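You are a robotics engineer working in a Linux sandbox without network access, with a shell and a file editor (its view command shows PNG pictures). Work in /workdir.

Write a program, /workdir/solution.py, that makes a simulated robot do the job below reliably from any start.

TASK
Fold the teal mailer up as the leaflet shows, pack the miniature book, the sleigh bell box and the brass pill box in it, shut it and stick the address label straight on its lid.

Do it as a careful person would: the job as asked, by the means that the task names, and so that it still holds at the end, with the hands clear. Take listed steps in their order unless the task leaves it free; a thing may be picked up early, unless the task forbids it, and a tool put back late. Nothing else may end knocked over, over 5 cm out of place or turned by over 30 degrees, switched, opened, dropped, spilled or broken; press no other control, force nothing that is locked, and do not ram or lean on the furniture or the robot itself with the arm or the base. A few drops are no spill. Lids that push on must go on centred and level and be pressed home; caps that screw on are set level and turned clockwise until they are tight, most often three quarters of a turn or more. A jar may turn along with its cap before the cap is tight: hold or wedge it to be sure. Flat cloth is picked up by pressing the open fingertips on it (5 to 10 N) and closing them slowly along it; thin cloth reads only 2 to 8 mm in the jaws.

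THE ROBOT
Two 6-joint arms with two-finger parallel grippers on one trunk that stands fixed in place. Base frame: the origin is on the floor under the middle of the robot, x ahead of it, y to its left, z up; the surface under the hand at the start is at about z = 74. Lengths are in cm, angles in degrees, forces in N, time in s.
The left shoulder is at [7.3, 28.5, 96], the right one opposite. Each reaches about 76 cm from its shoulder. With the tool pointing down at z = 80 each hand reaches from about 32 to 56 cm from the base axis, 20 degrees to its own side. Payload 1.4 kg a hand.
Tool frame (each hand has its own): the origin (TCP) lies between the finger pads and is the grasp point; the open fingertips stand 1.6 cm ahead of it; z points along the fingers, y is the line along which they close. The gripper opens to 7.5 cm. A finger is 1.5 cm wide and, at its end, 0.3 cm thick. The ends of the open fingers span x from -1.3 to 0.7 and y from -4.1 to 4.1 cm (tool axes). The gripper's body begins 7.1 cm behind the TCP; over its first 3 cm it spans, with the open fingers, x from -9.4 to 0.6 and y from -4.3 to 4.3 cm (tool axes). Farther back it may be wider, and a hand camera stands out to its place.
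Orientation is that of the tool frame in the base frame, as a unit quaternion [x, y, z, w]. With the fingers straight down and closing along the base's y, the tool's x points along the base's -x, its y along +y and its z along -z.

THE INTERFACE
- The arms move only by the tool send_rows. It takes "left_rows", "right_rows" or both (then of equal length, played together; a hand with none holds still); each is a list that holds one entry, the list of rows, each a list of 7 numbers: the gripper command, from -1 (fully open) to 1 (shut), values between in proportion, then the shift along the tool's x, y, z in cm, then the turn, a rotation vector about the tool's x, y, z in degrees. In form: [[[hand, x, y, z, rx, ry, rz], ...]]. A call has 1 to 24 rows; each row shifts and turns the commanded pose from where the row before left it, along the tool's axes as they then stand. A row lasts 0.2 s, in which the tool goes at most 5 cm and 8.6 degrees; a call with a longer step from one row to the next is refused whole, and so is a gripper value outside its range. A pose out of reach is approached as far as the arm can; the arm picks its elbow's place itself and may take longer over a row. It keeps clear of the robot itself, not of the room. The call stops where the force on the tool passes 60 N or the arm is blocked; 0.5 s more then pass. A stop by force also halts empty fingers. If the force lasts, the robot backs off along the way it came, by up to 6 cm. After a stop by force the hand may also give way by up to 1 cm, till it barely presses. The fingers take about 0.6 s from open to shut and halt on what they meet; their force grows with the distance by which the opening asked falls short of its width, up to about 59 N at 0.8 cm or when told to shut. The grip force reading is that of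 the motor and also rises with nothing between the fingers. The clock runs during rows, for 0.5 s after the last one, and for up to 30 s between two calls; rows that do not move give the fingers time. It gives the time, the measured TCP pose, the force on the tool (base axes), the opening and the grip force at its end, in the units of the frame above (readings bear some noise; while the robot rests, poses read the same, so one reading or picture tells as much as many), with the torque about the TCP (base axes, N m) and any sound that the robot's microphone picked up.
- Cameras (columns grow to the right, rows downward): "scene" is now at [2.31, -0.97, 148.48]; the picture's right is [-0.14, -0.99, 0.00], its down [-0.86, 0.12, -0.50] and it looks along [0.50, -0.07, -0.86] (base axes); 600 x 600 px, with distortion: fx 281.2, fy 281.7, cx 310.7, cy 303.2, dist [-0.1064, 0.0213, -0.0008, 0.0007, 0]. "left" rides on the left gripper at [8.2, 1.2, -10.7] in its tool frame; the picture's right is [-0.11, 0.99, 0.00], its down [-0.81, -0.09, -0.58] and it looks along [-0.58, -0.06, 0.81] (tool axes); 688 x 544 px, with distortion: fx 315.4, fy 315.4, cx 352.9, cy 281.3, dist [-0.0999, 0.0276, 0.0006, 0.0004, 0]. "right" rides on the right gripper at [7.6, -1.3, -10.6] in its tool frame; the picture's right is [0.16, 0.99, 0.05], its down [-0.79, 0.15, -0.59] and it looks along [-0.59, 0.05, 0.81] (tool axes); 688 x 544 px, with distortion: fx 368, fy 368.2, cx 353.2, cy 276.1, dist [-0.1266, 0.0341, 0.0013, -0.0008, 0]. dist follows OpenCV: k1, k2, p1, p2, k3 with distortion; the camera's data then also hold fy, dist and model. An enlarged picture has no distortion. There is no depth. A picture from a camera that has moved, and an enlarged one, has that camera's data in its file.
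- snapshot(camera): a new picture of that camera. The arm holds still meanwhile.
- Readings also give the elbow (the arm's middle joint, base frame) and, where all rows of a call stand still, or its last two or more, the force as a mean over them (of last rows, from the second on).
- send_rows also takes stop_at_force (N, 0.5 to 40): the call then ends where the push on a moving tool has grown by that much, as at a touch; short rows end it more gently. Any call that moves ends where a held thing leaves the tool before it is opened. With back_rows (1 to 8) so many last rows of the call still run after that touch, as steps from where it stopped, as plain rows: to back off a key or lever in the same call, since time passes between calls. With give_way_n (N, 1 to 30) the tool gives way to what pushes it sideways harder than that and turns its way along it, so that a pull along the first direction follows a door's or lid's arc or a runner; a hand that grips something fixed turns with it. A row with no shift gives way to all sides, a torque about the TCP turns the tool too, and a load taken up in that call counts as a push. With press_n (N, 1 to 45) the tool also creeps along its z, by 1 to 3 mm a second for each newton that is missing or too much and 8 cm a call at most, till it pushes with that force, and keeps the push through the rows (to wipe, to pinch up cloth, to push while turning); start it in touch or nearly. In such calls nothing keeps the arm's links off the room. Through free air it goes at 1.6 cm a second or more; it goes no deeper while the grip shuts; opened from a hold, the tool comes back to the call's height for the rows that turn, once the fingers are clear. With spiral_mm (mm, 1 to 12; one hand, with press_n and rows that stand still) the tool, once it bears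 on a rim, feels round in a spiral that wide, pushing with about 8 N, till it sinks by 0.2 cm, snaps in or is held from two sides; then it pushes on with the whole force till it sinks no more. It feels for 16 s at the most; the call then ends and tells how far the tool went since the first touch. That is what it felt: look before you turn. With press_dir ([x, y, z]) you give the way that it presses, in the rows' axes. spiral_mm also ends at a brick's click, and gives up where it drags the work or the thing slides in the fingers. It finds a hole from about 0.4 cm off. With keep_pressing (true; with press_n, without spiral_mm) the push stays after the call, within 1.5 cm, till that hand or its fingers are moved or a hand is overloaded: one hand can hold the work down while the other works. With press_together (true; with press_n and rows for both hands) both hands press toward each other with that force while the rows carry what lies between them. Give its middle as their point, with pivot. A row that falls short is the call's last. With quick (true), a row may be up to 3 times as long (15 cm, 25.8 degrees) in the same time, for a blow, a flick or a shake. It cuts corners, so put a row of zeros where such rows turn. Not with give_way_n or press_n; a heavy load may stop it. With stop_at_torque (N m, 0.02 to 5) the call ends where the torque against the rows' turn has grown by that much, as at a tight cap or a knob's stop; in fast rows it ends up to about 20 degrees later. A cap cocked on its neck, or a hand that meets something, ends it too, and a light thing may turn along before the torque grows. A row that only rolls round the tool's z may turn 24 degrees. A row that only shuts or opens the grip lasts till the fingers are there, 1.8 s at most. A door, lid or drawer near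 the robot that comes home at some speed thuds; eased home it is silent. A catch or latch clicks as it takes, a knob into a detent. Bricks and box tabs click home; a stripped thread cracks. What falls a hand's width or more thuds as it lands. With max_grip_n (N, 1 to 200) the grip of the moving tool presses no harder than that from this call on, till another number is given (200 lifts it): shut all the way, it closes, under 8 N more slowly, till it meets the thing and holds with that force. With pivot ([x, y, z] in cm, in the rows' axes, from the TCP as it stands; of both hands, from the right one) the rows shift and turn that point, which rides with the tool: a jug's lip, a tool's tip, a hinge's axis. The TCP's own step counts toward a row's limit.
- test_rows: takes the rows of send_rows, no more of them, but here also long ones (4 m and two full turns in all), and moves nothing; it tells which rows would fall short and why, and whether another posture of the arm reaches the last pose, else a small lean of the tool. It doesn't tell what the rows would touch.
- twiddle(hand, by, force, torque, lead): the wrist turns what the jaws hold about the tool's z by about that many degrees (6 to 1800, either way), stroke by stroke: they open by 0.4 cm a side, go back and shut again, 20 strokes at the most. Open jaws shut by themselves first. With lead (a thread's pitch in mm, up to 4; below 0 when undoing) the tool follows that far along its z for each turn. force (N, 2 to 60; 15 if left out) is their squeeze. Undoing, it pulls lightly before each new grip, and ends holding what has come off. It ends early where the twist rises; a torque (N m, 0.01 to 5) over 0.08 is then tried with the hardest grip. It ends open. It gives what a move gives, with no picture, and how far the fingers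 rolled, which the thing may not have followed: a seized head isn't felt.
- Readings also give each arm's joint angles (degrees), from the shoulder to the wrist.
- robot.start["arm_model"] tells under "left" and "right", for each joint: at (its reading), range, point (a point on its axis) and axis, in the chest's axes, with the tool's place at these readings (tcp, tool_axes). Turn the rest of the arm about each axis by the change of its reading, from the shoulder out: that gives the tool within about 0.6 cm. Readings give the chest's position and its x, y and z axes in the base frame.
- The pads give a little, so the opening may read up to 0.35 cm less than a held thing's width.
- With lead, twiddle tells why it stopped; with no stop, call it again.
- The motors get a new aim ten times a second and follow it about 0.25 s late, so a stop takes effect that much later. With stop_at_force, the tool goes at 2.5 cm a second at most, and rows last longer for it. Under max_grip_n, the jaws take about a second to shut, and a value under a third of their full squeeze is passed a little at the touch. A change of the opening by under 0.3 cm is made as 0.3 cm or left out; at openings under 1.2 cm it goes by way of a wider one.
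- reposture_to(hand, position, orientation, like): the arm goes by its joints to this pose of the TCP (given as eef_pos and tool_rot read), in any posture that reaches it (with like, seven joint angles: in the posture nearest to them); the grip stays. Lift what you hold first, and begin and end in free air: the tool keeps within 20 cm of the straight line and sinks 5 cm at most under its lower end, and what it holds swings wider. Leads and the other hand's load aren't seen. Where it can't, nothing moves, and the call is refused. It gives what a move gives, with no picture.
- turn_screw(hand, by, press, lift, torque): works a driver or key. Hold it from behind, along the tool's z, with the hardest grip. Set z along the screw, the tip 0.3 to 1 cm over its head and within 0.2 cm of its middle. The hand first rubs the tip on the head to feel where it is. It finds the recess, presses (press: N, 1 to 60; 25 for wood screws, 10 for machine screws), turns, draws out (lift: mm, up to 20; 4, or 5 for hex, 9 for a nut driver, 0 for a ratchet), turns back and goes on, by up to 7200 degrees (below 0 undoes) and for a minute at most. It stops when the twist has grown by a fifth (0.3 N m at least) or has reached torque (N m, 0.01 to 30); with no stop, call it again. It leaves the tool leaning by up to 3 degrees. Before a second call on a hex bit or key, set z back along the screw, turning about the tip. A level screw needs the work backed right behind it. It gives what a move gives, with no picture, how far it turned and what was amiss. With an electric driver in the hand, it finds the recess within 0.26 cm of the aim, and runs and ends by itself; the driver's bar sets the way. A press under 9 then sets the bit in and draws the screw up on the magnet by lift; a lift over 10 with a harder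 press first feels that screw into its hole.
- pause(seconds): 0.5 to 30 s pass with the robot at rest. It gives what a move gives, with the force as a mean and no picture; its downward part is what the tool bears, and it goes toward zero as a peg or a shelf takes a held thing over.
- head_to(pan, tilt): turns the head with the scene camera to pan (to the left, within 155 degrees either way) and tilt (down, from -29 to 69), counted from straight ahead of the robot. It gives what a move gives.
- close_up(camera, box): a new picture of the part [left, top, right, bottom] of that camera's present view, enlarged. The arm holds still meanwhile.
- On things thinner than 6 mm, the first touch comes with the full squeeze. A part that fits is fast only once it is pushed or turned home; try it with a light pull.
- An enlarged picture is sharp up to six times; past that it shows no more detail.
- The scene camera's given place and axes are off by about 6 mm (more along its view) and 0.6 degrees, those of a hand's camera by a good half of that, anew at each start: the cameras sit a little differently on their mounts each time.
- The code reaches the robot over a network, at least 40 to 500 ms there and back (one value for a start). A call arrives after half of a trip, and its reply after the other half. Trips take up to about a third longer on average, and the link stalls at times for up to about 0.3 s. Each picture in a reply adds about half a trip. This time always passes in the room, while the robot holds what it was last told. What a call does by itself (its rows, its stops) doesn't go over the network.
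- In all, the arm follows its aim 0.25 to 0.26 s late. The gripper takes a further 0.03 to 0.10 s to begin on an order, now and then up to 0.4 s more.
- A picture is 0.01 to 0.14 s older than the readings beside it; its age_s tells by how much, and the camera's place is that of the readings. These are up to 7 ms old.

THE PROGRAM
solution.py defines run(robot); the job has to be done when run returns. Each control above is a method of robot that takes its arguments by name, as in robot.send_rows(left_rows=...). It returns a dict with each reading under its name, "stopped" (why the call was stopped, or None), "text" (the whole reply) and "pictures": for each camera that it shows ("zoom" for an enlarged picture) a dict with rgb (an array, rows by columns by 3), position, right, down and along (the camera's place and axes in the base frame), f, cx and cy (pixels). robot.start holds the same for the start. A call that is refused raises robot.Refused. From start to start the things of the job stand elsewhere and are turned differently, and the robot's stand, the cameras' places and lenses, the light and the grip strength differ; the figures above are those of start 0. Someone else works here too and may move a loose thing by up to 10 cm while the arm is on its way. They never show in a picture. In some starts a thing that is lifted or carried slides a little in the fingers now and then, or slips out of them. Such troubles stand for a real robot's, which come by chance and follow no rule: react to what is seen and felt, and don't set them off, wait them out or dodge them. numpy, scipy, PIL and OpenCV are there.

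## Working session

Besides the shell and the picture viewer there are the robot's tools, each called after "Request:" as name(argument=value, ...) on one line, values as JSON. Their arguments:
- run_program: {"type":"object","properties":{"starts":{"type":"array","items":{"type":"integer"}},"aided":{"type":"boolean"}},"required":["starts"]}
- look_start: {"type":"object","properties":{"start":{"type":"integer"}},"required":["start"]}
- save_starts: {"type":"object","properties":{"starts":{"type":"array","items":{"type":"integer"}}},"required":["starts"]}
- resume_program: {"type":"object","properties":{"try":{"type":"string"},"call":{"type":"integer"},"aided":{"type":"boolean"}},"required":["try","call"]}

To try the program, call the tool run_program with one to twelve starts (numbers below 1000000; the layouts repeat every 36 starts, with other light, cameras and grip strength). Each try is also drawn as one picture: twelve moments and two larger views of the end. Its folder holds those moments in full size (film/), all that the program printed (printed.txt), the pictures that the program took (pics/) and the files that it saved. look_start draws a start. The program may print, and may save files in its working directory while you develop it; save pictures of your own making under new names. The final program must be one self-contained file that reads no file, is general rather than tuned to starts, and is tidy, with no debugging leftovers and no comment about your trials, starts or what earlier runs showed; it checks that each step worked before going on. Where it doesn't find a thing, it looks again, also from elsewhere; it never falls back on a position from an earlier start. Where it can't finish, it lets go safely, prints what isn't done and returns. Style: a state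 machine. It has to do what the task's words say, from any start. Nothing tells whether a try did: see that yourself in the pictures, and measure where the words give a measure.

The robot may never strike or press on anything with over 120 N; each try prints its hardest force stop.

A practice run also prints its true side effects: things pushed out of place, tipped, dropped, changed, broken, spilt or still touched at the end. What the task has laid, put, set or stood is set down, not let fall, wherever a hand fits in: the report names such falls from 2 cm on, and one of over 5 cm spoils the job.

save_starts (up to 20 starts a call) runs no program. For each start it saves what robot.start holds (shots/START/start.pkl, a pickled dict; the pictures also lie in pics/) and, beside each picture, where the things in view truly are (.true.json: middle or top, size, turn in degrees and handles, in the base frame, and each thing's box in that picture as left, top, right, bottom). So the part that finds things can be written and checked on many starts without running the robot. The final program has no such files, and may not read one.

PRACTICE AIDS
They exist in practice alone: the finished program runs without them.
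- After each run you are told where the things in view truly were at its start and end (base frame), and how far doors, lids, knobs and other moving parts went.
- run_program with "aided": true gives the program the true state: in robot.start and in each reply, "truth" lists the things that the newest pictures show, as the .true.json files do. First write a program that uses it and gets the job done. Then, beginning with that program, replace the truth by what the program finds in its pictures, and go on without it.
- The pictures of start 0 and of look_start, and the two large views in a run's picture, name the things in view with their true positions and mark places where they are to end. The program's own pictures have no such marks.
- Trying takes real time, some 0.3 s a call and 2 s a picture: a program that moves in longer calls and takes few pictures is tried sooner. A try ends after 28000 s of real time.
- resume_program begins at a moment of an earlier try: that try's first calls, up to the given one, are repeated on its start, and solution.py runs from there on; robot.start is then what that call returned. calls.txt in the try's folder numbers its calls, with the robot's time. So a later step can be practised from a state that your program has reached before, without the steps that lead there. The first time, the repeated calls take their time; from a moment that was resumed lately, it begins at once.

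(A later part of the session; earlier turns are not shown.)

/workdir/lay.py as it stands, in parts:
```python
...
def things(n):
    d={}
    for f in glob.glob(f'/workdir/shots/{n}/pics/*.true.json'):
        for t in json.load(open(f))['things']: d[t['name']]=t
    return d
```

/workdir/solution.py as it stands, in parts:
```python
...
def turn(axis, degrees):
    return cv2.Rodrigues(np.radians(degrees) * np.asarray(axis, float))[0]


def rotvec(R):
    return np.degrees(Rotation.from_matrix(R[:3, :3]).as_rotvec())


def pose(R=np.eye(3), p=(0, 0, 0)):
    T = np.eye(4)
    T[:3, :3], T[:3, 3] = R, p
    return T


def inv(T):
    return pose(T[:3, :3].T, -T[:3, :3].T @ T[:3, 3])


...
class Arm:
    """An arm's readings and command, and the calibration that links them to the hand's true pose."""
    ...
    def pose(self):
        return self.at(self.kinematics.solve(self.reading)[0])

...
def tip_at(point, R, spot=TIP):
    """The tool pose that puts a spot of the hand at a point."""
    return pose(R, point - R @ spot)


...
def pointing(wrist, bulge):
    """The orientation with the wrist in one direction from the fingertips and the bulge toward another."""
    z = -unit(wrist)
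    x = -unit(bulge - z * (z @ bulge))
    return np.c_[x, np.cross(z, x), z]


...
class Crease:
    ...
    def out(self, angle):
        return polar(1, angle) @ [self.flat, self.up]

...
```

```bash
cd /workdir && cat src/i_lid.py src/j_label.py src/k_main.py
```

```text
class Closing(Packing):
    """Folds the lid's wings and tuck flap and shuts the lid with all three inside."""

    def pin_wall(self, s):
        """Holds the box down by the top of a side wall, clear of the lid's wing."""
        if self.arms[s].push[2] >= 0:
            self.pin(self.arms[s], (9.5 * s, -2, HIGH + CARD), sided(s, 30, -16))

    def fold_wing(self, s):
        arm, wing = self.arms[s], ("wing", s)

        def facing(azimuth):
            return turn(Z, -s * azimuth) @ sided(s, 55, 0, 180)

        def gripping(angle, opening=0.0):
            return self.station(crease.at(angle, 2.6), facing(angle), opening)

        def on(angle, gap=0.0, force=0.0):
            return self.station(crease.at(angle, 4.4, -0.5 - gap), facing(np.interp(angle, (50, 160), (20, 70))), 0.0,
                                force * crease.out(angle + 90))

        self.look({"lid": (-20, 50), wing: (-20, 130)})
        if self.mailer.angles[wing] > 90:
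            return True
        crease = Crease(wing, self.mailer.angles, 17.9)
        self.pin_wall(-s)
        if self.mailer.angles[wing] < 40:
            self.swing({arm: backed(gripping(5, 3.0), 7)})
            self.work(arm, [gripping(5, 3.0)], 6)
            self.rig.move({arm: [gripping(5)] * 6}, max_grip_n=30)
            self.work(arm, [gripping(angle) for angle in range(15, 96, 10)], 5)
            self.work(arm, [gripping(70), gripping(60, 2.5), gripping(60, 2.5), backed(gripping(60, 2.5), 6)], 6)
        else:
            self.swing({arm: backed(on(35, 1), 4)})
        self.work(arm, [backed(on(35, 1), 4), on(35, 1), on(50)], 8)
        self.work(arm, [on(angle, force=np.interp(angle, (60, 160), (0.5, 2.5))) for angle in np.linspace(65, 165, 7)], 4)
        self.peek('over', arm)
        self.rig.wait(3)
        self.work(arm, [on(angle) for angle in (140, 110, 80)] + [backed(on(70), 6)], 7)
        self.mailer.angles[wing] = 95
        self.withdraw(s, -s)
        self.look({"lid": (-20, 50), wing: (0, 130)})
        return self.mailer.angles[wing] > 86

    def fold_tuck(self):
        arm = self.rig.right

        def gripping(lid, tuck, opening=0.0):
            place = folded({**self.mailer.angles, "lid": lid, "tuck": tuck})["tuck"]
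            return self.station(apply(place, (3.0, TUCK_Y + 2.8, CARD / 2)),
                                place[:3, :3] @ pointing(turn(Z, -15) @ Y, -X), opening)

        self.look({"lid": (-20, 50), "tuck": (-10, 110)})
        lid, tuck = self.mailer.angles["lid"], self.mailer.angles["tuck"] + 10
        if tuck > 50:
            return True
        self.pin_wall(-1)
        self.swing({arm: backed(gripping(lid, tuck, 4.0), 6)})
        self.work(arm, [gripping(lid, tuck, 4.0)], 6)
        self.rig.move({arm: [gripping(lid, tuck)] * 7}, max_grip_n=35)
        self.work(arm, [gripping(lid - 0.13 * angle, angle) for angle in np.linspace(tuck + 10, 95, 9)], 5)
        self.peek('bent', arm)
        self.rig.wait(2)
        self.work(arm, [gripping(lid - 7, 75), gripping(lid, 55), *[gripping(lid, 55, 3.0)] * 2, backed(gripping(lid, 55, 3.0), 7)], 6)
        self.mailer.angles["tuck"] = 52
        self.withdraw(1)
        self.look({"lid": (-20, 40), "tuck": (0, 110)})
        return self.mailer.angles["tuck"] > 35

    def lower_lid(self):
        arm, crease = self.rig.right, Crease("lid", self.mailer.angles, -6.0)

        def on(angle, force=0.0):
            return self.station(crease.at(angle, 9.6, -0.15), sided(1, 28, -8), 0.0, force * crease.out(angle + 90), TIP_CORNER * [1, 0, 1])

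        start = self.mailer.angles["lid"] - 8
        self.pin_wall(-1)
        self.swing({arm: raised(on(start), 9)})
        self.work(arm, [on(start)], 6)
        self.work(arm, [on(angle, 2.5) for angle in np.linspace(start + 12, 68, 6)], 3)
        self.peek('lowered', arm)
        self.work(arm, [on(50), on(35), raised(on(30), 6)], 6)
        self.mailer.angles["lid"] = 35
        self.withdraw(1)
        self.look({"lid": (0, 70), "tuck": (20, 100)})
        return self.mailer.angles["lid"] > 22

    def close_lid(self):
        arm = self.rig.right

        def astride(lid, tuck, force=0.0):
            """One fingertip on the tuck flap, the other just over the lid."""
            places = folded({**self.mailer.angles, "lid": lid, "tuck": tuck})
            rear, front = apply(places["lid"], (-4.5, TUCK_Y - 2.2, -0.3)), apply(places["tuck"], (-4.5, TUCK_Y + 3.6, 0))
            slope = math.degrees(math.atan2(rear[2] - front[2], rear[1] - front[1]))
            R, opening = turn(X, max(slope, 0)) @ sided(1, 28, 0, 180), np.linalg.norm(rear - front)
            return self.station(front, R, opening, force * places["tuck"][:3, :3] @ (0, 0.15, 1), fingertip(R, -Y, opening))

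        def pressing(lid, lean, opening, force):
            R = turn(X, lean) @ sided(1, 28, 0, 180)
            point = apply(folded({**self.mailer.angles, "lid": lid})["lid"], (-4.5, TUCK_Y - 2.2, 0))
            return self.station(point, R, opening, -force * Z, fingertip(R, Y, opening))

        lid, tuck = self.mailer.angles["lid"], self.mailer.angles["tuck"]
        self.pin_wall(-1)
        self.swing({arm: raised(astride(lid, tuck), 5)})
        self.work(arm, [raised(astride(lid, tuck), 1)], 5)
        self.work(arm, [astride(lid, tuck), astride(52, tuck + 5, 1.3)], 3)
        self.work(arm, [astride(53, angle, np.interp(angle - tuck, (0, 45), (1.3, 4))) for angle in np.linspace(tuck + 12, 112, 6)], 2)
        self.peek('tucked', arm)
        self.work(arm, [astride(61, 112, 4), astride(71, 108, 3.5)], 2)
        self.peek('entered', arm)
        if (arm.pose() - arm.aim)[2, 3] > 0.9:
            self.work(arm, [astride(53, 108, 2), astride(48, 65), raised(astride(48, 60), 5)], 3)
            self.withdraw(1)
            self.look({"lid": (0, 70), "tuck": (20, 100)})
            return False
        self.work(arm, [pressing(73, 42, 4.0, 2), pressing(76, 30, 4.5, 2.5)], 1.5)
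        self.work(arm, [pressing(82, 15, 5, 3), pressing(90, 8, 5, 4), pressing(93, 8, 5, 8)], 2)
        self.peek('shut', arm)
        self.rig.wait(3)
        self.work(arm, [raised(pressing(90, 8, 5, 0), 6)], 5)
        self.mailer.angles.update({"lid": 90, "tuck": 90, ("wing", 1): 92, ("wing", -1): 92})
        self.withdraw(-1)
        return self.is_shut()

    def is_shut(self):
        """Sights along the top of the box from its side: no teal may show above the walls."""
        arm = self.rig.right
        self.swing({arm: self.station((13.5, -2, 5), sided(1, 45, 0, 180), OPEN)})
        self.rig.wait()
        picture = self.rig.picture(arm)
        spots = apply(self.mailer.T, block((WING_X,), np.linspace(-4, 0, 9), (HIGH + CARD + 0.9,)))
        teal = sample(teal_of(picture), picture.project(spots)[None])[..., 1] > 0.22
        log('teal above', teal.mean(), truth_text())
        self.withdraw(1)
        self.look({} if teal.mean() < 0.3 else {"lid": (20, 84), "tuck": (20, 110)})
        return teal.mean() < 0.3


ON_LID = pose(p=(0, -0.1, HIGH + CARD))


class Labelling(Closing):
    """Peels the label off its feeder by a front corner, lays it on the lid and presses it down."""

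    corner, pinch, nip = 3.3, np.eye(3), (-1.9, 0.5)

    def on_label(self, frame, y, z, opening=0.0, push=(0, 0, 0)):
        """The left hand's station with its lower fingertip in line with the label's corner."""
        spot = fingertip(self.pinch, -Z - Y, opening)
        return Station(frame @ tip_at((self.corner, y, z), self.pinch, spot), opening, frame[:3, :3] @ push)

    def plan_pinch(self, places):
        """Chooses how to pinch the label, and the first of the box's places at which the arm can lay it so."""
        arm, obstacles = self.rig.left, Boxes(self.fixtures.values())

        def merit(option):
            k, side, bend, skew = option
            self.corner, self.pinch = 3.3 * side, turn(X, -bend) @ pointing(turn(Z, skew) @ -Y, side * X)
            stations = [self.on_label(self.label, -6, -1), self.on_label(self.label, -4, 9),
                        self.on_label(places[k] @ ON_LID, 0.5, 8), self.on_label(places[k] @ ON_LID, -4, 1)]
            room = min(2.5, *(arm.room(station.pose, obstacles) for station in stations))
            return room - 0.15 * k - 0.02 * bend - 0.03 * abs(skew)

        best = max(product(range(len(places)), (1, -1), (50, 62, 75, 88), (0, -15, 15, -30, 30)), key=merit)
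        log('pinch', best, merit(best) + 1)
        merit(best)
        return places[best[0]]

    def face_label(self):
        """Turns the shut box, if need be, so that the left arm can bring the label onto it."""
        self.look()
        if not self.find_label(self.rig.picture()):
            self.turn_head(*((15, 58), (0, 62))[self.attempt % 2])
            return False
        others = [self.best_place(pose(turn(Z, yaw), (42, 6, self.table)), []) for yaw in (-90, -103, -116, -129)]
        place = self.plan_pinch([self.mailer.T, *others])
        if place is self.mailer.T:
            return True
        self.drag(place, 7.5 * X, HIGH + CARD, 5)
        return apart(self.mailer.T, place)[1] < 6

    def peel_label(self):
        arm = self.rig.left
        if not self.find_label(self.rig.picture()):
            return False
        obstacles = self.obstacles(arm)
        views = [arm.within_reach(tip_at(self.label[:3, 3] + [1, 2, 6], turn(Z, heading) @ hand((-11, 4))), TIP, 6, 50)
                 for heading in (-70, -40, -100, 0, 90)]
        self.swing({arm: Station(max(views, key=lambda T: min(arm.room(T, obstacles), 3)), OPEN)})
        self.rig.wait()
        before = self.rig.picture(arm)
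        label, _ = match_label(before, self.label, 3, 0.2, range(-6, 7, 2))
        label, match = match_label(before, label, 0.5, 0.07, np.arange(-1.5, 1.6, 0.5))
        log('label', label[:3, 3], rotvec(label)[2], match)
        if match < 0.25:
            raise Trouble("the label does not show in the hand's camera")
        self.label, at = label, partial(self.on_label, label)
        self.plan_pinch([self.mailer.T])
        self.swing({arm: at(-6, 3, 4.0)})
        self.rig.move({arm: [at(-5, -1.8, 4.0), at(-3.2, -1.8, 4.0), at(-2.4, 0.3, 4.0)]}, 4)
        self.rig.move({arm: [at(-1.9, 0.4, 1.5), *[at(-1.8, 0.35, 0, 1.5 * self.pinch[:, 2])] * 5]}, 2, max_grip_n=200)
        self.nip = y, z = apply(inv(label) @ arm.pose(), TIP)[1:]
        log('nip', y, z, arm.opening)
        side = np.sign(self.corner)
        for angle, force in ((6, 2), (12, 3), (18, 4), (24, 5), (30, 6), (30, 8)):
            peeled = label @ about(side * LABEL_X / 3 * X, -side * Y, angle)
            self.rig.move({arm: [self.on_label(peeled, y, z, 0, force * Z)] * 2}, 2)
            log('peel', angle, apply(inv(label) @ arm.pose(), TIP), arm.opening, arm.pushing())
            if force > 3 and arm.pushing()[2] < 0.45 * force:
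                break
        else:
            raise Trouble("the label does not come off its feeder")
        self.rig.move({arm: [self.on_label(peeled, y - 1, z + 3), at(y - 2, 9)]}, 5)
        spots = apply(label, block((-4, -2, 0, 2, 4), (0, 2, 4), (0,)))
        was, now = (np.median(sample(view.rgb, view.project(spots)[None])) for view in (before, self.rig.picture(arm)))
        log('peeled', was, now, true_of('address label'), true_of('feeder'))
        if now > 0.7 * was:
            raise Trouble("the label is still on its feeder")
        return True

    def lay_label(self):
        """Sets the hanging label's far edge on the lid, lowers the rest and draws the fingers off its corner."""
        arm, (y, z) = self.rig.left, self.nip
        self.look()
        at = partial(self.on_label, self.mailer.T @ ON_LID)

        def sloped(angle, lift=0.0):
            back, up = polar(4 * LABEL_Y / 3, angle)
            return at(y + 4 * LABEL_Y / 3 - back, z + up + lift)

        slope = math.degrees(math.acos(abs(self.pinch[2, 1])))
        self.rig.move({arm: [sloped(slope, 5)]}, 10)
        self.rig.move({arm: [sloped(slope, 1)]}, 5)
        self.rig.move({arm: [sloped(angle) for angle in np.linspace(slope, 0, 6)]}, 2)
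        self.peek('laid', arm)
        log(true_of('address label'))
        self.rig.move({arm: [at(y, z, 2.0)] * 4 + [at(y - 2.5, z + 2, 3.0), at(y - 3, z + 6, 3.0)]}, 2)
        self.withdraw(-1)
        return self.label_on_lid() is not None

    def label_on_lid(self):
        """The label's pose on the lid as the head sees it, or None."""
        self.look(slide=3)
        picture = self.overview()
        label, match = match_sketch(picture, teal_of(picture)[..., 1] < 0.15, [(1.0, LABEL)], self.mailer.T @ ON_LID,
                                    3.5, 0.1, range(-12, 13))
        log('on lid', apply(inv(self.mailer.T), label[:3, 3]), rotvec(inv(self.mailer.T) @ label)[2], match, true_of('address label'))
        return label if match > 0.35 else None

    def press_label(self):
        arm, label = self.rig.right, self.label_on_lid()
        if label is None:
            return False
        stations = []
        for spot in apply(label, block((-3.3, 0, 3.3), (3.1, 0, -3.1), (0,))):
            up, down = (tip_at(spot + lift * Z, hand((-15, -10))) for lift in (1.5, -0.3))
            stations += [Station(up, 0.0), *[Station(down, 0.0, -4 * Z)] * 3, Station(up, 0.0)]
        self.swing({arm: raised(stations[0], 4)})
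        self.rig.move({arm: stations + [raised(stations[-1], 4)]}, 4)
        self.withdraw(1)
        label = self.label_on_lid()
        return label is not None and apart(self.mailer.T, label)[1] < 6 and self.is_shut()


# A state's action, which tells whether its check passed, and the state to go back to if not (None: itself).
State = namedtuple("State", "action fallback", defaults=(None,))
ATTEMPTS = 4


class Job(Labelling):
    """The state machine: each state that passes its check leads to the next one."""

    def states(self):
        return {
            "find the blank": State(self.find_blank),
            "survey the table": State(self.survey),
            "calibrate the left arm": State(partial(self.calibrate, -1)),
            "calibrate the right arm": State(partial(self.calibrate, 1)),
            "lay the blank ready": State(self.place_blank),
            "raise the front wall": State(self.raise_front),
            "lift the lid's wing": State(self.lift_wing),
            "raise the back wall": State(self.raise_back, "lift the lid's wing"),
            "square the mailer up": State(self.place_blank),
            "fold the right ears in": State(partial(self.fold_ears, 1)),
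            "fold the left ears in": State(partial(self.fold_ears, -1)),
            "roll the right side over": State(self.first_side),
            "make room on the left": State(partial(self.slide_box, (-10, 3), np.multiply(ROOM_FOR_FLAP, (-1, 1, 1, 1)))),
            "roll the left side over": State(self.second_side),
            "make room for packing": State(partial(self.slide_box, (-7, 4), ROOM_FOR_PACKING + ROOM_FOR_LID)),
            "pack the pill box": State(partial(self.pack, PILL_BOX, 0)),
            "pack the sleigh bell box": State(partial(self.pack, BELL_BOX, -1)),
            "pack the book": State(partial(self.pack, BOOK, 1)),
            "make room for the lid": State(partial(self.slide_box, (-8, 5), ROOM_FOR_LID)),
            "fold the right wing": State(partial(self.fold_wing, 1)),
            "fold the left wing": State(partial(self.fold_wing, -1)),
            "fold the tuck flap": State(self.fold_tuck),
            "lower the lid": State(self.lower_lid),
            "shut the lid": State(self.close_lid),
            "turn the box to the label": State(self.face_label),
            "peel the label": State(self.peel_label),
            "lay the label on the lid": State(self.lay_label, "peel the label"),
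            "press the label down straight": State(self.press_label),
        }

    def let_go(self):
        """Sets down what a hand carries, frees both hands and takes them to rest."""
        for arm in sorted(self.arms.values(), key=lambda arm: -arm.push[2]):
            T, opening = arm.pose(), min(arm.opening + 1.5, OPEN) if 0.02 < arm.opening - arm.grip else None
            if arm.grip == 0 and arm.opening > 3:
                T = pose(p=(self.table + 0.8 - apply(T, TIP)[2]) * Z) @ T
                with suppress(Trouble):
                    self.rig.move({arm: [T]}, 3, stop_at_force=12)
                T = arm.pose()
            with suppress(Trouble):
                if T[2, 3] < self.table + 24:
                    self.rig.move({arm: [T, *[Station(T, opening)] * 3, pose(p=2 * Z - 6 * T[:3, 2]) @ T]}, 4, max_grip_n=200)
            with suppress(Trouble, self.rig.robot.Refused):
                self.rest(arm)

    def run(self, name=None, stop=None):
        states = self.states()
        names, failures = list(states), dict.fromkeys(states, 0)
        name = name or names[0]
        while name and name != stop:
            self.attempt = failures[name]
            log('STATE', name, self.attempt or '')
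            try:
                passed = states[name].action()
            except (Trouble, self.rig.robot.Refused) as trouble:
                log('TROUBLE', [f'{f.name}:{f.lineno}' for f in traceback.extract_tb(trouble.__traceback__)][1:], trouble)
                print(f"Trouble trying to {name}: {trouble}")
                self.let_go()
                passed = False
            failures[name] += not passed
            if failures[name] >= ATTEMPTS:
                self.let_go()
                print("Not done: " + ", ".join(names[names.index(name):][:1]))
                return
            name = [*names, None][names.index(name) + 1] if passed else states[name].fallback or name
            self.checkpoint(name)
```

```bash
cd /workdir && cat dry.py all.py grid.py lg lx sub.py mont.py lay.py; ls; ls shots | tr '\n' ' '
```

```text
"""dry.py state[,state..] [x y yaw] [angles-dict] : kinematic dry run with clearances"""
import sys,pickle,numpy as np,traceback,types
from scipy.spatial.distance import cdist
S=types.ModuleType('S'); sys.modules['S']=S; exec(compile(open('/workdir/solution.py').read(),'solution.py','exec'),S.__dict__)
from S import *
st=pickle.load(open('/workdir/shots/15/start.pkl','rb'))
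KIN={n:Kinematics(st,n) for n in HANDS}
def line(a,b,r,n): return [[*p,r] for p in np.linspace(a,b,n)]
def spheres(name,T,opening):
    out=[];tags=[]
    def add(tag,l): out.extend(l); tags.extend([tag]*len(l))
    for s in (-1,1):
        for d,w,t in ((.15,1.0,.25),(.8,1.6,.3),(1.6,2.2,.4),(2.3,2.8,.5),(3,3.4,.65),(4,4.5,1.0),(5,6,1.4),(6,8.5,1.8)):
            add('fing',line((.62-t/2,s*(opening+t)/2,1.6-d),(.62-w+t/2,s*(opening+t)/2,1.6-d),t/2,int(w)+1))
        add('carr',line((-.5,s*(opening/2+1),-6),(-8.3,s*(opening/2+1),-6),1.1,6))
    for y in (-3,-1,1,3): add('body',line((-.7,y,-8.2),(-8.1,y,-8.2),1.3,5))
    add('motor',line((-4.4,0,-11),(-4.4,0,-16.6),3,4))
    cy=1.3 if name=='left' else -1.3
    add('stalk',line((-1,0,-11.5),(7,cy,-13),.9,6)); add('cam',[[8.8,cy,-11.7,1.9]])
    a=np.array(out); a[:,:3]=apply(T,a[:,:3]); out=list(a)
    q,_=KIN[name].solve(T); _,P,A=KIN[name].chain(q)
    add('j5',line(P[4],P[4]-A[4]*4.5,3,3)); add('neck',line(P[3],P[4]-A[4]*4,3,3)); add('fore',line(P[2],P[3],3.5,10)); add('upper',line(P[1]+.4*(P[2]-P[1]),P[2],3.5,6))
    return np.array(out),np.array(tags)
def clear(Ts,ops,real=True):
    sp={n:spheres(n,Ts[n],ops[n]) for n in HANDS}; (a,ta),(b,tb)=sp['left'],sp['right']
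    D=cdist(a[:,:3],b[:,:3])-a[:,3:]-b[:,3]; i,j=np.unravel_index(D.argmin(),D.shape); r={'hh':(D[i,j],ta[i]+'/'+tb[j])}
    c=np.vstack([a,b]); t=np.r_[np.char.add('L',ta),np.char.add('R',tb)]
    d=np.linalg.norm(c[:,:3]-np.clip(c[:,:3],[-12,-42,87],[16,42,89.5]),axis=1)-c[:,3]; r['chest']=(d.min(),t[d.argmin()])
    nf=np.array([x[1:]!='fing' for x in t])
    r['joint']=min((KIN[n].solve(Ts[n])[1],n[0]+str(KIN[n].solve(Ts[n])[0].round().astype(int))) for n in HANDS)
    if not real: return r
    d=np.where(nf,c[:,2]-c[:,3]-74,99); r['table']=(d.min(),t[d.argmin()])
    best=(99,'')
    m=S.JOB.mailer
    for name,P in zip(NAMES,m.places()):
        p=apply(inv(P),c[:,:3]); o=np.array(PANELS[name][3],np.float32)
        near=np.flatnonzero(nf&(abs(p[:,2]-.15)<c[:,3]+2))
        for k in near:
            d=np.hypot(max(0,-cv2.pointPolygonTest(o,(float(p[k,0]),float(p[k,1])),True)),p[k,2]-.15)-c[k,3]
            if d<best[0]: best=(d,t[k]+'/'+nm(name))
    r['card']=best
    return r
AIMS={n:[] for n in HANDS}; _row=Rig.row
def row(arm,*a):
    r=_row(arm,*a); AIMS[arm.name].append(arm.aim); return r
Rig.row=staticmethod(row)
class Fake:
    Refused=ValueError
    def __init__(s):
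        s.start=st; s.T={n:pose(Rotation.from_quat(st[n+'_tool_rot']).as_matrix(),st[n+'_eef_pos']) for n in HANDS}; s.o={n:7.5 for n in HANDS}; s.t=0; s.quiet=False
    def reply(s):
        r={'text':'','stopped':None,'pictures':{},'clock':s.t}
        for n in HANDS:
            arm=getattr(S.JOB.rig,n); T=arm.aim
            r.update({n+'_eef_pos':T[:3,3],n+'_tool_rot':Rotation.from_matrix(T[:3,:3]).as_quat(),n+'_opening':max(s.o[n],.25),n+'_contact_force':[0,0,0],n+'_gripper_force':0})
        return r
    def reposture_to(s,**k): return s.reply()
    def pause(s,seconds): s.t+=seconds; return s.reply()
    def send_rows(s,left_rows=None,right_rows=None,**k):
        rows={n:r[0] for n,r in (('left',left_rows),('right',right_rows)) if r}; worst={}; N=len(next(iter(rows.values())))
        for i in range(N):
            for n in rows:
                r=rows[n][i]; s.T[n]=s.T[n]@pose(turn(r[4:],1),r[1:4]); s.o[n]=(1-r[0])*3.75
            if (N-1-i)%2==0:
              real={n:AIMS[n][i-N] if n in rows else getattr(S.JOB.rig,n).aim for n in HANDS}
              for k,v in [*clear(real,s.o).items(),*[(k,(v[0],'cmd '+v[1])) for k,v in clear(s.T,s.o,False).items()]]: worst[k]=min(worst.get(k,v),v)
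        s.t+=N*.2+.7
        fr=[f for f in traceback.extract_stack() if f.filename=='solution.py' and f.name not in('move','follow','swing')]
        bad=' '.join(f'{k}={v[0]:.1f}({v[1]})' for k,v in worst.items() if v[0]<{'joint':8,'card':.3,'table':1}.get(k,2.5))
        if bad and not s.quiet: print('>'.join(f'{f.name}:{f.lineno}' for f in fr),bad)
        return s.reply()
def setup(x=40,y=0,yaw=-90,angles={}):
    S.log=lambda *a:None; r=Fake(); j=S.JOB=Job(r); j.mailer=Mailer(pose(turn(Z,yaw),(x,y,74))); j.dry=True
    j.mailer.angles.update({n:v for n in NAMES for k,v in angles.items() if k in (nm(n),nm(n)[:-1])})
    r.quiet=True; j.rest(*j.arms.values()); r.quiet=False
    for f in ('peek','look','feel'): setattr(j,f,lambda *a,**k:None)
    return j,r
if __name__=='__main__':
    a=sys.argv; j,r=setup(*map(float,a[2:5]),angles=eval('dict('+a[5]+')') if len(a)>5 else {})
    for s in a[1].split(','):
        print('--',s)
        try: eval('j.'+s+('' if '(' in s else '()'))
        except Trouble as e: print([f.lineno for f in traceback.extract_tb(e.__traceback__)][2:-1],e)
    print('time',round(r.t))
"""all.py layouts [first last] : kinematic run of the whole chain on the true layouts"""
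from dry import *
import dry,grid
from lay import things
worst=grid.worst; _c=grid._clear
def clear3(Ts,ops,real=True):
    r=_c(Ts,ops,real)
    if real:
        for n in HANDS:
            a,t=spheres(n,Ts[n],ops[n])
            for k,b in S.JOB.fixtures.items():
                d=Boxes([b]).gaps(a[:,:3])-a[:,3]
                if d.min()<r.get('fix',(99,))[0]: r['fix']=(d.min(),n[0]+t[d.argmin()]+'/'+k)
    return r
grid._clear=clear3
def world(n):
    T=things(n); M=T['teal mailer']; dz=74-(M['centre'][2]-.15)
    P=lambda t,z=None:pose(turn(Z,t['yaw']),(*t['centre'][:2],t['centre'][2]+dz if z is None else z))
    j,r=setup(*M['centre'][:2],M['yaw']); r.quiet=True
    s=pickle.load(open(f'shots/{n}/start.pkl','rb')); p=Picture(s['pictures']['scene']); z=74-dz
    for h in HANDS: p.hide(Arm(s,h).solids())
    if 'address label' in T: j.label=P(T['address label'])
    else: j.label=pose(p=dz*Z)@match_label(p,pose(p=(42,28,z+7.5)),36,.4,range(-180,1,10))[0]
    j.fixtures['feeder']=j.label,np.vstack([FEEDER,LABEL])
    if 'order tray' in T: t=T['order tray']; j.fixtures['tray']=P(t,74),block(*[(-a/2,a/2) for a in t['size'][:2]],(0,2.4))
    C,m=match_sketch(p,coloured(p,BROWN),[(1.,CARTON)],pose(p=(64,34,z)),24,.6,range(0,180,15))
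    if m>.45: j.fixtures['carton']=pose(p=dz*Z)@C,CARTON
    for a in j.arms.values(): a.pushing=lambda a=a:a.push
    j.is_shut=lambda:(j.swing({j.rig.right: j.station((13.5,-2,5),sided(1,45,0,180),OPEN)}),j.withdraw(1))
    j.find_label=lambda p:True; j.rig.picture=lambda *a,**k:None
    return j,r
def peel(j):
    arm=j.rig.left; at=partial(j.on_label,j.label); j.plan_pinch([j.mailer.T]); j.swing({arm:at(-6,3,4.)})
    j.rig.move({arm:[at(-5,-1.8,4.),at(-3.2,-1.8,4.),at(-2.4,.3,4.),at(-1.8,.35),at(-4,9)]}); j.label_on_lid=lambda:j.mailer.T@ON_LID
W,E,R1,B=grid.W,grid.E,grid.R1,grid.B
AFTER={'front wall':dict(front=82),"lid's wing":dict(Wr=27),'back wall':dict(W,Wr=5),'right ears':dict(FEr=92,BEr=92),'left ears':dict(E,front=82,back=81),'right side':R1,'left side':B,'right wing':dict(Wr=95),'left wing':dict(Wl=95),'tuck':dict(tuck=51),'lower':dict(lid=35)}
if __name__=='__main__':
  for n in eval(sys.argv[1]):
    j,r=world(n); st_=j.states(); out=[]; goals=[]
    for k,(name,state) in enumerate(st_.items()):
        if k<4: continue
        worst.clear(); e=''
        moving=any(w in name for w in('ready','square','room','turn the'))
        if moving or len(sys.argv)<3 or any(w in name for w in sys.argv[2].split(',')):
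          try:
            if name=='pack the book': grid.stow(j)
            elif name.startswith('peel'): peel(j)
            elif not name.startswith('pack'): state.action()
          except Trouble as t:
            e=f'X{[f.lineno for f in traceback.extract_tb(t.__traceback__) if f.name not in("move","follow","swing","work","both")][-1]} '+str(t)[4]+str(t)[str(t).find('['):-1].replace('.','').replace('  ',' ')+' '
            w=dict(worst); j.rest(*j.arms.values()); worst.clear(); worst.update(w)
        e+=' '.join(f'{k}={v[0]:.1f}({v[1] if k!="joint" else v[1][0]}:{v[2]})' for k,v in worst.items() if v[0]<{'joint':0,'card':-.2 if name not in('lower the lid','shut the lid') else -2,'table':.3,'hh':2,'chest':1,'fix':.3 if 'peel' not in name else -.8}[k])
        if e: out.append(f'   {name[-16:]}: {e}')
        for key,a in AFTER.items():
            if key in name: j.mailer.angles.update({m:v for m in NAMES for k,v in a.items() if k in (nm(m),nm(m)[:-1])})
        if moving: goals.append(f'({j.mailer.T[0,3]:.0f},{j.mailer.T[1,3]:.0f},{rotvec(j.mailer.T)[2]:.0f})')
    print(n,*goals); print('\n'.join(out),end='\n'*bool(out),flush=True)
from dry import *
import dry
W=dict(front=82,back=78); E=dict(front=78,back=68,FE=92,BE=92); R1=dict(front=89,back=90,FE=90,BE=90,Or=90,Tr=93,Ir=86); B=dict(R1,Ol=90,Tl=93,Il=86)
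def stow(j):
    for th,s in ((PILL_BOX,0),(BELL_BOX,-1),(BOOK,1)): j.rig.right.opening=j.rig.right.grip=5; j.stow(th,s,20); j.withdraw(1)
ST={'front':(lambda j:j.raise_front(),{}),'wing':(lambda j:j.lift_wing(),dict(front=82)),'back':(lambda j:j.raise_back(),dict(front=82,Wr=27)),
'earsR':(lambda j:j.fold_ears(1),W),'earsL':(lambda j:j.fold_ears(-1),dict(W,FEr=92,BEr=92)),'side1':(lambda j:j.first_side(),dict(E,front=82,back=81)),'side2':(lambda j:j.second_side(),R1),
'stow':(stow,B),'wingR':(lambda j:j.fold_wing(1),B),'wingL':(lambda j:j.fold_wing(-1),dict(B,Wr=95)),'tuck':(lambda j:j.fold_tuck(),dict(B,W=95)),'lower':(lambda j:j.lower_lid(),dict(B,W=95,tuck=51)),'close':(lambda j:j.close_lid(),dict(B,W=95,tuck=51,lid=35))}
_clear=dry.clear; worst={}
def clear2(*a):
    r=_clear(*a); f=[f for f in traceback.extract_stack() if f.filename=='solution.py' and f.name not in('move','follow','swing','work')]
    for k,v in r.items():
        if f and v[0]<worst.get(k,(99,))[0]: worst[k]=(v[0],v[1],f[-1].lineno)
    return r
dry.clear=clear2
def test(name,x,y,yaw):
    j,r=setup(x,y,yaw,ST[name][1]); r.quiet=True; worst.clear(); j.is_shut=lambda:j.swing({j.rig.right: j.station((13.5,-2,5),sided(1,45,0,180),OPEN)})
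    for a in j.arms.values(): a.pushing=lambda a=a:a.push
    try: ST[name][0](j); e=''
    except Trouble as t: e=f'X{[f.lineno for f in traceback.extract_tb(t.__traceback__) if f.name not in("move","follow","swing","work")][-1]} '+str(t)[4]+str(t)[str(t).find('['):-1].replace('.','').replace('  ',' ')+' '
    return e+' '.join(f'{k}={v[0]:.1f}({v[1] if k!="joint" else v[1][0]}:{v[2]})' for k,v in worst.items() if v[0]<{'joint':2,'card':-.2,'table':.3,'hh':2,'chest':1}[k])
if __name__=='__main__':
  for name in sys.argv[1].split(','):
    for p in eval(sys.argv[2]):
        e=test(name,*p)
        if e: print(name,p,e,flush=True)
#!/bin/bash
cd /workdir; date +%T; n=$(ls runs | tail -1 | cut -c1-3); for d in runs/${n}_*; do echo $d; grep -v ' miss \[' $d/log.txt | tail -${1:-60} | cut -c1-${2:-230}; done
#!/bin/bash
# lx run_start [from [to [width]]] : compact log by call numbers
cd /workdir; awk -v a=${2:-0} -v b=${3:-9999} '{n=substr($1,2)+0} n>=a && n<=b' runs/$1/log.txt | grep -v ' miss \[' | grep -vE 'LOOK \[[^]]*\] [-0-9.]+  [0-9]|anchor' | sed -E 's/\| true.*@/@/; s/ +/ /g; s/\[ /[/g' | cut -c1-${4:-150}
import glob
def sub(a,b,n=1):
    hits=[f for f in glob.glob('/workdir/src/*.py') if a in open(f).read()]
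    assert len(hits)==1,(a,hits)
    s=open(hits[0]).read(); assert n==0 or s.count(a)==n,(a,s.count(a))
    open(hits[0],'w').write(s.replace(a,b))
import cv2,numpy as np,sys
def mont(ims,cols,out='pics/m.png',h=None):
    ims=[cv2.imread(i) if isinstance(i,str) else i for i in ims]
    if h: ims=[cv2.resize(i,(int(i.shape[1]*h/i.shape[0]),h),interpolation=cv2.INTER_AREA) for i in ims]
    H=max(i.shape[0] for i in ims);W=max(i.shape[1] for i in ims)
    rows=(len(ims)+cols-1)//cols
    M=np.zeros((rows*H,cols*W,3),np.uint8)
    for k,i in enumerate(ims): M[k//cols*H:k//cols*H+i.shape[0],k%cols*W:k%cols*W+i.shape[1]]=i
    cv2.imwrite(out,M)
if __name__=='__main__':
    mont(sys.argv[3:],int(sys.argv[1]),h=int(sys.argv[2]))
import json,glob
def things(n):
    d={}
    for f in glob.glob(f'/workdir/shots/{n}/pics/*.true.json'):
        for t in json.load(open(f))['things']: d[t['name']]=t
    return d
all.py
build.sh
cal1.py
cal2.py
cal3.py
cal4.py
dry.py
e.py
exp1.py
exp2.py
exp3.py
geo.py
grid.py
it.py
it2.py
it3.py
k1.py
lay.py
lg
ll
lx
mont.py
opt.py
pics
po.py
runs
sag.py
shots
solution.py
src
src_old
start0
sub.py
t.py
t1.py
t2.py
t3.py
t4.py
t5.py
tips.py
top.py
tr.py
vt.py
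y0.py
0 1 10 11 12 13 14 15 16 17 18 19 2 20 21 22 23 24 25 26 27 28 29 3 30 31 32 33 34 35 4 5 6 7 8 9 
```

View /workdir/start0/pics/000_scene.png

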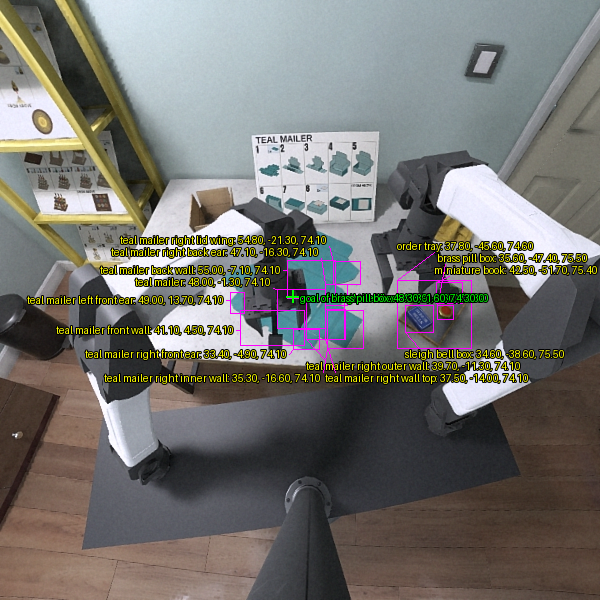

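```bash
cd /workdir && ./lx 073_start6 0 200 170 | head -50; ./lx 073_start30 0 200 170 | head -50; nproc
```

```text
[0] STATE find the blank 
[6] blank [43.93 19.47 72.97] 170.67 463 476.0 @43.9,19.7,171
[7] STATE survey the table 
[8] {'tray': (array([38.4, -26.5]), 80), 'carton': (array([65.7, 44.2]), 45)} 0.69 [(38.2, -26.2, 73.8, -101.0, 0)]
[8] label [37.39 44.18 80.47] -67.0 0.67 [(37.2, 44.4, 80.6, -67.0, 0)]
[9] STATE calibrate the left arm 
[39] 10 camera [-0.38 0.02 0.42] zeros [0.2 -0.3 -0.7 -2.8 1. -0.9]
[42] STATE calibrate the right arm 
[73] 10 camera [0.25 0.34 -0.09] zeros [0. 0.4 0. 2.9 -0.3 0.4]
[76] STATE lay the blank ready 
[77] goal [39. 8.] -90.0
[166] STATE lay the blank ready 1
[167] goal [39. 8.] -90.0
[0] STATE find the blank 
[6] blank [45.88 15.7 76.04] -76.3 419 423.0 @46.1,16.1,-76
[7] STATE survey the table 
[8] {'tray': (array([50.1, -21.6]), 30), 'carton': (array([65.5, 49.8]), 60)} 0.69 [(46.4, -25.3, 75.4, 30.0, 0)]
[8] label [32.16 44.82 83.54] -84.0 0.69 [(32.1, 45.2, 82.3, -84.0, 0)]
[9] STATE calibrate the left arm 
[39] 10 camera [0.23 -0.02 0.08] zeros [-0.3 -0.1 0.3 0.9 0.7 -1.7]
[42] STATE calibrate the right arm 
[73] 9 camera [-0.15 0.48 0.43] zeros [0.2 0.7 -5.1 11.2 0.1 -2.7]
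[76] STATE lay the blank ready 
[77] goal [41. 10.] -96.0
[105] STATE raise the front wall 
[106] LOOK [41.9 10. ] -89.8 front=-1 430/432 @42.1,10.3,-89
[112] down | [2.7 -11.7 -0.1] [-0.3 0.5 -1.2] 2.99
[113] pushed | [3.2 -10.7 0.1] [-1.3 11.3 -1.6] 3.1
[116] pry False @41.7,10.1,-89 | [2.4 -3. 5.5] [0.3 0.5 -0.9] 2.99
[120] down | [2.7 -11.6 0. ] [-0.2 0.1 -0.7] 2.99
[121] pushed | [3.3 -10.3 0.2] [-1.2 13. -1.3] 3.1
[124] pry False @38.8,9.7,-87 | [2.5 -2. 6.2] [0.3 0.1 -0.6] 2.99
[130] down | [2.7 -11.7 -0.1] [0. -0. -0.9] 2.99
[131] pushed | [3.1 -10.5 0.1] [-1.2 10.2 -2. ] 3.1
[134] pry False @38.9,9.6,-86 | [2. -3.7 4.9] [0.2 0.2 -0.6] 2.99
[136] TROUBLE ['raise_front:1250', 'pry:1147'] a panel does not come up from the table
[141] STATE raise the front wall 1
[142] LOOK [38.6 9.4] -86.8 front=-1 434/440 @38.8,9.6,-86
[148] down | [2.7 -11.7 -0.2] [0. 0.1 -0.3] 2.99
[149] pushed | [3.4 -10.5 -0. ] [-1.3 10.8 -1.2] 3.1
[152] pry False @37.9,9.3,-86 | [2. -3.4 5.4] [0.1 0.5 -0.8] 2.99
[156] down | [2.9 -11.7 -0.1] [-0.2 -0. -0.3] 2.99
[157] pushed | [3.8 -10.1 -0.1] [-1.5 12. -0.2] 3.1
[160] pry False @35.5,8.8,-84 | [2.2 -2.4 6.2] [-0. 0.7 -1. ] 2.99
[166] down | [2.8 -11.5 -0.2] [-0.2 0.2 -0.9] 2.99
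[167] pushed | [3.3 -10.6 -0. ] [-1.4 10. -1.6] 3.1
[170] pry False @35.4,8.7,-83 | [1.7 -3.7 5. ] [0.3 0. -0.3] 2.99
[172] TROUBLE ['raise_front:1250', 'pry:1147'] a panel does not come up from the table
[177] STATE raise the front wall 2
[178] LOOK [35.1 8.5] -83.4 front=-1 438/444 @35.3,8.7,-83
[184] down | [2.9 -11.7 -0.2] [-0. 0.1 -0.1] 2.99
[185] pushed | [3.4 -10.6 -0.1] [-1.2 10.9 -0.8] 3.1
[188] pry False @34.9,8.4,-82 | [2. -3.4 5.3] [0.3 0.3 -0.2] 2.99
[192] down | [2.9 -11.7 -0.2] [0.1 -0.3 0.4] 2.99
[193] pushed | [3.8 -10.1 -0.1] [-1.2 11.8 0.3] 3.1
[196] pry False @32.4,7.8,-80 | [2. -2.6 6.1] [0.2 0.1 -0.5] 2.99
2
```

```bash
cd /workdir && python3 -c "
from lay import things
for n in range(36):
    T=things(n); l=T.get('address label') or T.get('label feeder'); m=T['teal mailer']; t=T.get('order tray')
    print(n, 'M',m['centre'][:2],m['yaw'],'L',l and (l['centre'][:2],l['yaw']),'T',t and (t['centre'][:2],t['yaw']))
"; ./lx 073_start2 518 600 260 | head -30
```

```text
0 M [48.0, -1.3] -130.0 L ([55.2, 33.2], -88.0) T ([37.8, -45.6], 41.0)
1 M [34.4, -1.8] -120.0 L ([47.0, 32.3], -102.0) T ([27.2, -41.9], 51.0)
2 M [29.7, -0.2] -109.0 L ([25.1, 30.8], -85.0) T ([30.2, -38.5], -162.0)
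3 M [39.1, -5.6] -85.0 L ([41.8, 37.1], -105.0) T ([41.8, -36.0], -91.0)
4 M [43.5, 1.5] -99.0 L ([43.8, 37.4], -122.0) T ([45.2, -36.2], 26.0)
5 M [42.1, 12.0] -112.0 L ([37.4, 43.3], -101.0) T None
6 M [43.9, 19.7] 171.0 L ([37.2, 44.4], -67.0) T ([38.2, -26.2], -101.0)
7 M [28.2, -2.6] -85.0 L ([25.7, 36.3], -50.0) T ([44.9, -37.0], -82.0)
8 M [38.1, 2.9] -105.0 L ([34.5, 36.9], -72.0) T None
9 M [37.5, 16.5] -110.0 L ([30.4, 53.8], -59.0) T ([36.9, -21.0], -123.0)
10 M [26.7, -8.4] -93.0 L ([36.2, 25.1], -76.0) T ([34.8, -45.5], -8.0)
11 M [30.4, 18.1] -47.0 L ([28.2, 50.5], -83.0) T None
12 M [45.2, -8.8] -98.0 L ([53.9, 27.0], -119.0) T ([50.8, -45.1], -87.0)
13 M [36.5, 8.8] -85.0 L ([25.7, 47.9], -94.0) T None
14 M [34.9, 10.5] -55.0 L ([34.0, 52.7], -112.0) T None
15 M [42.3, 0.6] -102.0 L ([44.6, 35.9], -89.0) T ([32.0, -39.6], -169.0)
16 M [33.3, -6.0] -167.0 L ([29.8, 24.6], -68.0) T ([31.1, -45.4], -124.0)
17 M [43.6, 1.6] -71.0 L ([30.4, 40.3], -85.0) T ([43.7, -35.4], -105.0)
18 M [44.9, 12.5] -109.0 L ([43.8, 49.6], -99.0) T ([49.9, -27.9], 41.0)
19 M [45.7, 5.7] -163.0 L ([47.6, 36.2], -121.0) T ([33.8, -37.3], -2.0)
20 M [45.1, -0.3] -69.0 L ([35.0, 37.6], -113.0) T ([49.2, -34.7], -92.0)
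21 M [48.6, -0.7] -158.0 L ([45.2, 32.2], -58.0) T ([35.2, -37.1], -12.0)
22 M [42.6, 4.6] -129.0 L ([37.5, 41.3], -112.0) T ([52.6, -35.0], 98.0)
23 M [37.4, 14.6] -42.0 L ([25.6, 51.1], -83.0) T None
24 M [41.0, 4.7] -130.0 L ([36.9, 43.3], -95.0) T ([39.0, -33.8], -10.0)
25 M [30.0, 2.3] -87.0 L ([25.4, 41.8], -66.0) T None
26 M [35.4, -6.1] -82.0 L ([31.7, 37.3], -88.0) T None
27 M [35.8, -9.4] -91.0 L ([43.4, 26.1], -50.0) T None
28 M [47.7, -5.0] -110.0 L ([51.1, 36.4], -71.0) T None
29 M [38.4, -2.0] -72.0 L ([38.7, 34.6], -67.0) T ([52.9, -39.4], 27.0)
30 M [46.1, 16.1] -76.0 L ([32.1, 45.2], -84.0) T ([46.4, -25.3], 30.0)
31 M [34.9, 12.3] -100.0 L ([22.6, 49.5], -87.0) T ([43.8, -17.6], -73.0)
32 M [32.7, 4.3] -97.0 L ([34.0, 35.4], -96.0) T None
33 M [37.6, -5.7] -124.0 L ([40.1, 33.0], -78.0) T ([32.7, -40.6], -1.0)
34 M [33.9, -9.7] -120.0 L ([35.8, 23.8], -127.0) T None
35 M [34.4, 3.1] -84.0 L ([35.6, 40.6], -105.0) T ([36.0, -30.0], -92.0)
[520] STATE turn the box to the label 
[522] label [25.19 29.8 80.92] -87.0 0.65 [(25.1, 30.8, 80.6, -85.0, 0)]
[522] pinch (1, -1, 62, -30) -1.46
[532] STATE peel the label 
[533] label [25.19 29.8 80.92] -87.0 0.65 [(25.1, 30.8, 80.6, -85.0, 0)]
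[536] label [25.4 30.3 80.92] -84.5 0.49
[536] pinch (0, -1, 62, -30) -1.31
[537] TEXT ["left hand out of reach, approached as far as the arm can: row 12 (row 12: the arm would meet the robot's body; short by 0.1 cm and 3.0 degrees)"]
[537] TROUBLE ['peel_label:1808', 'swing:931', 'follow:466'] a move was cut short (out of reach)
[542] STATE peel the label 1
[543] label [25.18 30. 80.92] -87.0 0.65 [(25.1, 30.8, 80.6, -85.0, 0)]
[546] label [25.35 30.35 80.92] -85.0 0.49
[546] pinch (0, -1, 62, -30) -1.31
[547] TEXT ["left hand out of reach, approached as far as the arm can: row 13 (row 13: the arm would meet the robot's body; short by 0.1 cm and 7.0 degrees)"]
[547] TROUBLE ['peel_label:1808', 'swing:931', 'follow:466'] a move was cut short (out of reach)
[552] STATE peel the label 2
[553] label [25.18 30. 80.92] -87.0 0.64 [(25.1, 30.8, 80.6, -85.0, 0)]
[556] label [25.42 30.3 80.92] -84.5 0.48
[556] pinch (0, -1, 62, -30) -1.31
[557] TEXT ["left hand out of reach, approached as far as the arm can: row 13 (row 13: the arm would meet the robot's body; short by 0.2 cm and 7.0 degrees)"]
[557] TROUBLE ['peel_label:1808', 'swing:931', 'follow:466'] a move was cut short (out of reach)
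[562] STATE peel the label 3
[563] label [25.18 30. 80.92] -87.0 0.65 [(25.1, 30.8, 80.6, -85.0, 0)]
[566] label [25.35 30.29 80.92] -84.5 0.48
[566] pinch (0, -1, 62, -30) -1.31
[567] TEXT ["left hand out of reach, approached as far as the arm can: row 13 (row 13: the arm would meet the robot's body; short by 0.2 cm and 7.0 degrees)"]
[567] TROUBLE ['peel_label:1808', 'swing:931', 'follow:466'] a move was cut short (out of reach)
[573] END cpu 31.73
```

```bash
cd /workdir && cat > probe.py <<'EOF'

def run(robot):
    import pickle
    arm = Arm(robot.start, 'left'); out = []
    for y in (22, 31, 38, 44, 50):
      for side in (1, -1):
        for bend, skew in ((50, 0), (70, 0), (90, 0), (70, 40), (70, -40)):
          for z in (80, 84, 90):
            R = turn(Z, -90) @ turn(X, -bend) @ pointing(turn(Z, skew) @ -Y, side * X)
            Ts = [tip_at(np.array([x, y, z], float), R) for x in np.linspace(38, 16, 23)]
            rows, T0 = [], arm.reading
            for T in [pose(p=(12, 10, 5)) @ T0] + Ts:
                s = inv(T0) @ T; rows.append([-0.07, *map(float, s[:3, 3]), *map(float, rotvec(s))]); T0 = T
            try: t = robot.test_rows(left_rows=[rows])['text']
            except robot.Refused as e: t = 'REF ' + str(e)
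            out.append((y, side, bend, skew, z, Ts, t))
    pickle.dump((robot.start, out), open('probe.pkl', 'wb'))
    for o in out[:3]: print(o[:5], o[6][:600])
EOF
cat src/[a-k]*.py probe.py > solution.py
```

```text
(no output)
```

Request:
run_program(starts=[2], aided=true)

```text
start 2: the program ran to its end; ended at 34 s after 150 calls; force stops 0; side effects: none; picture: runs/079_start2/film.png
truly, at the start (base frame, cm): teal mailer middle [29.7, -0.2, 73.2], turned -109.0 degrees; miniature book middle [26.6, -33.2, 74.5], turned 117.0 degrees; teal mailer inside top [30.1, -0.3, 73.4], turned -109.0 degrees; sleigh bell box middle [34.2, -44.3, 74.7], turned 20.0 degrees; brass pill box middle [31.0, -38.3, 74.5], turned 173.0 degrees; address label middle [25.1, 30.8, 80.6], turned -85.0 degrees; mailing carton left flap middle [45.9, 33.9, 82.4], turned to 7.0 degrees (shut -90.0, open 60.0); mailing carton back flap middle [52.7, 42.2, 82.9], turned to 4.0 degrees (shut -90.0, open 60.0); order tray middle [30.2, -38.5, 73.7], turned -162.0 degrees; label feeder middle [28.8, 31.1, 76.8], turned -85.0 degrees; mailing carton front flap middle [55.7, 29.6, 82.9], turned to 6.0 degrees (shut -90.0, open 60.0); mailing carton middle [54.2, 35.9, 76.2], turned 13.0 degrees; mailing carton right flap middle [62.5, 37.9, 82.4], turned to 5.0 degrees (shut -90.0, open 60.0); teal mailer right inner wall middle [23.3, -19.0, 73.2], turned to 0.0 degrees (shut 90.0, open 0.0); teal mailer right back ear middle [34.3, -14.5, 73.2], turned to 0.0 degrees (shut 90.0, open 0.0); teal mailer right wall top middle [24.4, -15.8, 73.2], turned to 0.0 degrees (shut 90.0, open 0.0)
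truly, at the end (base frame, cm): teal mailer middle [29.7, -0.2, 73.2], turned -109.0 degrees; miniature book middle [26.6, -33.2, 74.5], turned 117.0 degrees; teal mailer inside top [30.1, -0.3, 73.4], turned -109.0 degrees; sleigh bell box middle [34.2, -44.3, 74.7], turned 20.0 degrees; brass pill box middle [31.0, -38.3, 74.5], turned 173.0 degrees; address label middle [25.1, 30.8, 80.6], turned -85.0 degrees; mailing carton left flap middle [45.9, 33.9, 82.4], turned to 7.0 degrees (shut -90.0, open 60.0); mailing carton back flap middle [52.7, 42.2, 82.9], turned to 4.0 degrees (shut -90.0, open 60.0); order tray middle [30.2, -38.5, 73.7], turned -162.0 degrees; label feeder middle [28.8, 31.1, 76.8], turned -85.0 degrees; mailing carton front flap middle [55.7, 29.6, 82.9], turned to 6.0 degrees (shut -90.0, open 60.0); mailing carton middle [54.2, 35.9, 76.2], turned 13.0 degrees; mailing carton right flap middle [62.5, 37.9, 82.4], turned to 5.0 degrees (shut -90.0, open 60.0); teal mailer right inner wall middle [23.3, -19.0, 73.2], turned to 0.0 degrees (shut 90.0, open 0.0); teal mailer right back ear middle [34.3, -14.5, 73.2], turned to 0.0 degrees (shut 90.0, open 0.0); teal mailer right wall top middle [24.4, -15.8, 73.2], turned to 0.0 degrees (shut 90.0, open 0.0)
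truly, parts that move: mailing carton left flap turns from -90 (shut) to 60 (open) degrees: 7 at the start, 7 to 7 on the way, 7 at the end; mailing carton back flap turns from -90 (shut) to 60 (open) degrees: 4 at the start, 4 to 4 on the way, 4 at the end; mailing carton front flap turns from -90 (shut) to 60 (open) degrees: 6 at the start, 6 to 6 on the way, 6 at the end; mailing carton right flap turns from -90 (shut) to 60 (open) degrees: 5 at the start, 5 to 5 on the way, 5 at the end; teal mailer right inner wall turns from 90 (shut) to 0 (open) degrees: 0 at the start, 0 to 0 on the way, 0 at the end; teal mailer right back ear turns from 90 (shut) to 0 (open) degrees: 0 at the start, 0 to 0 on the way, 0 at the end; teal mailer right wall top turns from 90 (shut) to 0 (open) degrees: 0 at the start, 0 to 0 on the way, 0 at the end
(22, 1, 50, 0, 80) left hand would fall short: row 1, 2, 14, 15, 16, 17, 18, 19, 20, 21, 22, 23, 24 (row 1: joint 4 at its end (1 is at the shoulder); short by 10.0 cm and 0.0 degrees; no clear posture reaches the last pose from here)
(22, 1, 50, 0, 84) left hand would fall short: row 1, 2, 15, 16, 17, 18, 19, 20, 21, 22, 23, 24 (row 1: joint 4 at its end (1 is at the shoulder); short by 10.0 cm and 0.0 degrees; no clear posture reaches the last pose from here)
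(22, 1, 50, 0, 90) left hand would fall short: row 1, 2, 20, 21, 22, 23, 24 (row 1: joint 4 at its end (1 is at the shoulder); short by 10.0 cm and 0.0 degrees; no clear posture reaches the last pose from here; it does with the tool turned by [0.0, 30.0, 0.0] degrees about the base axes)
```

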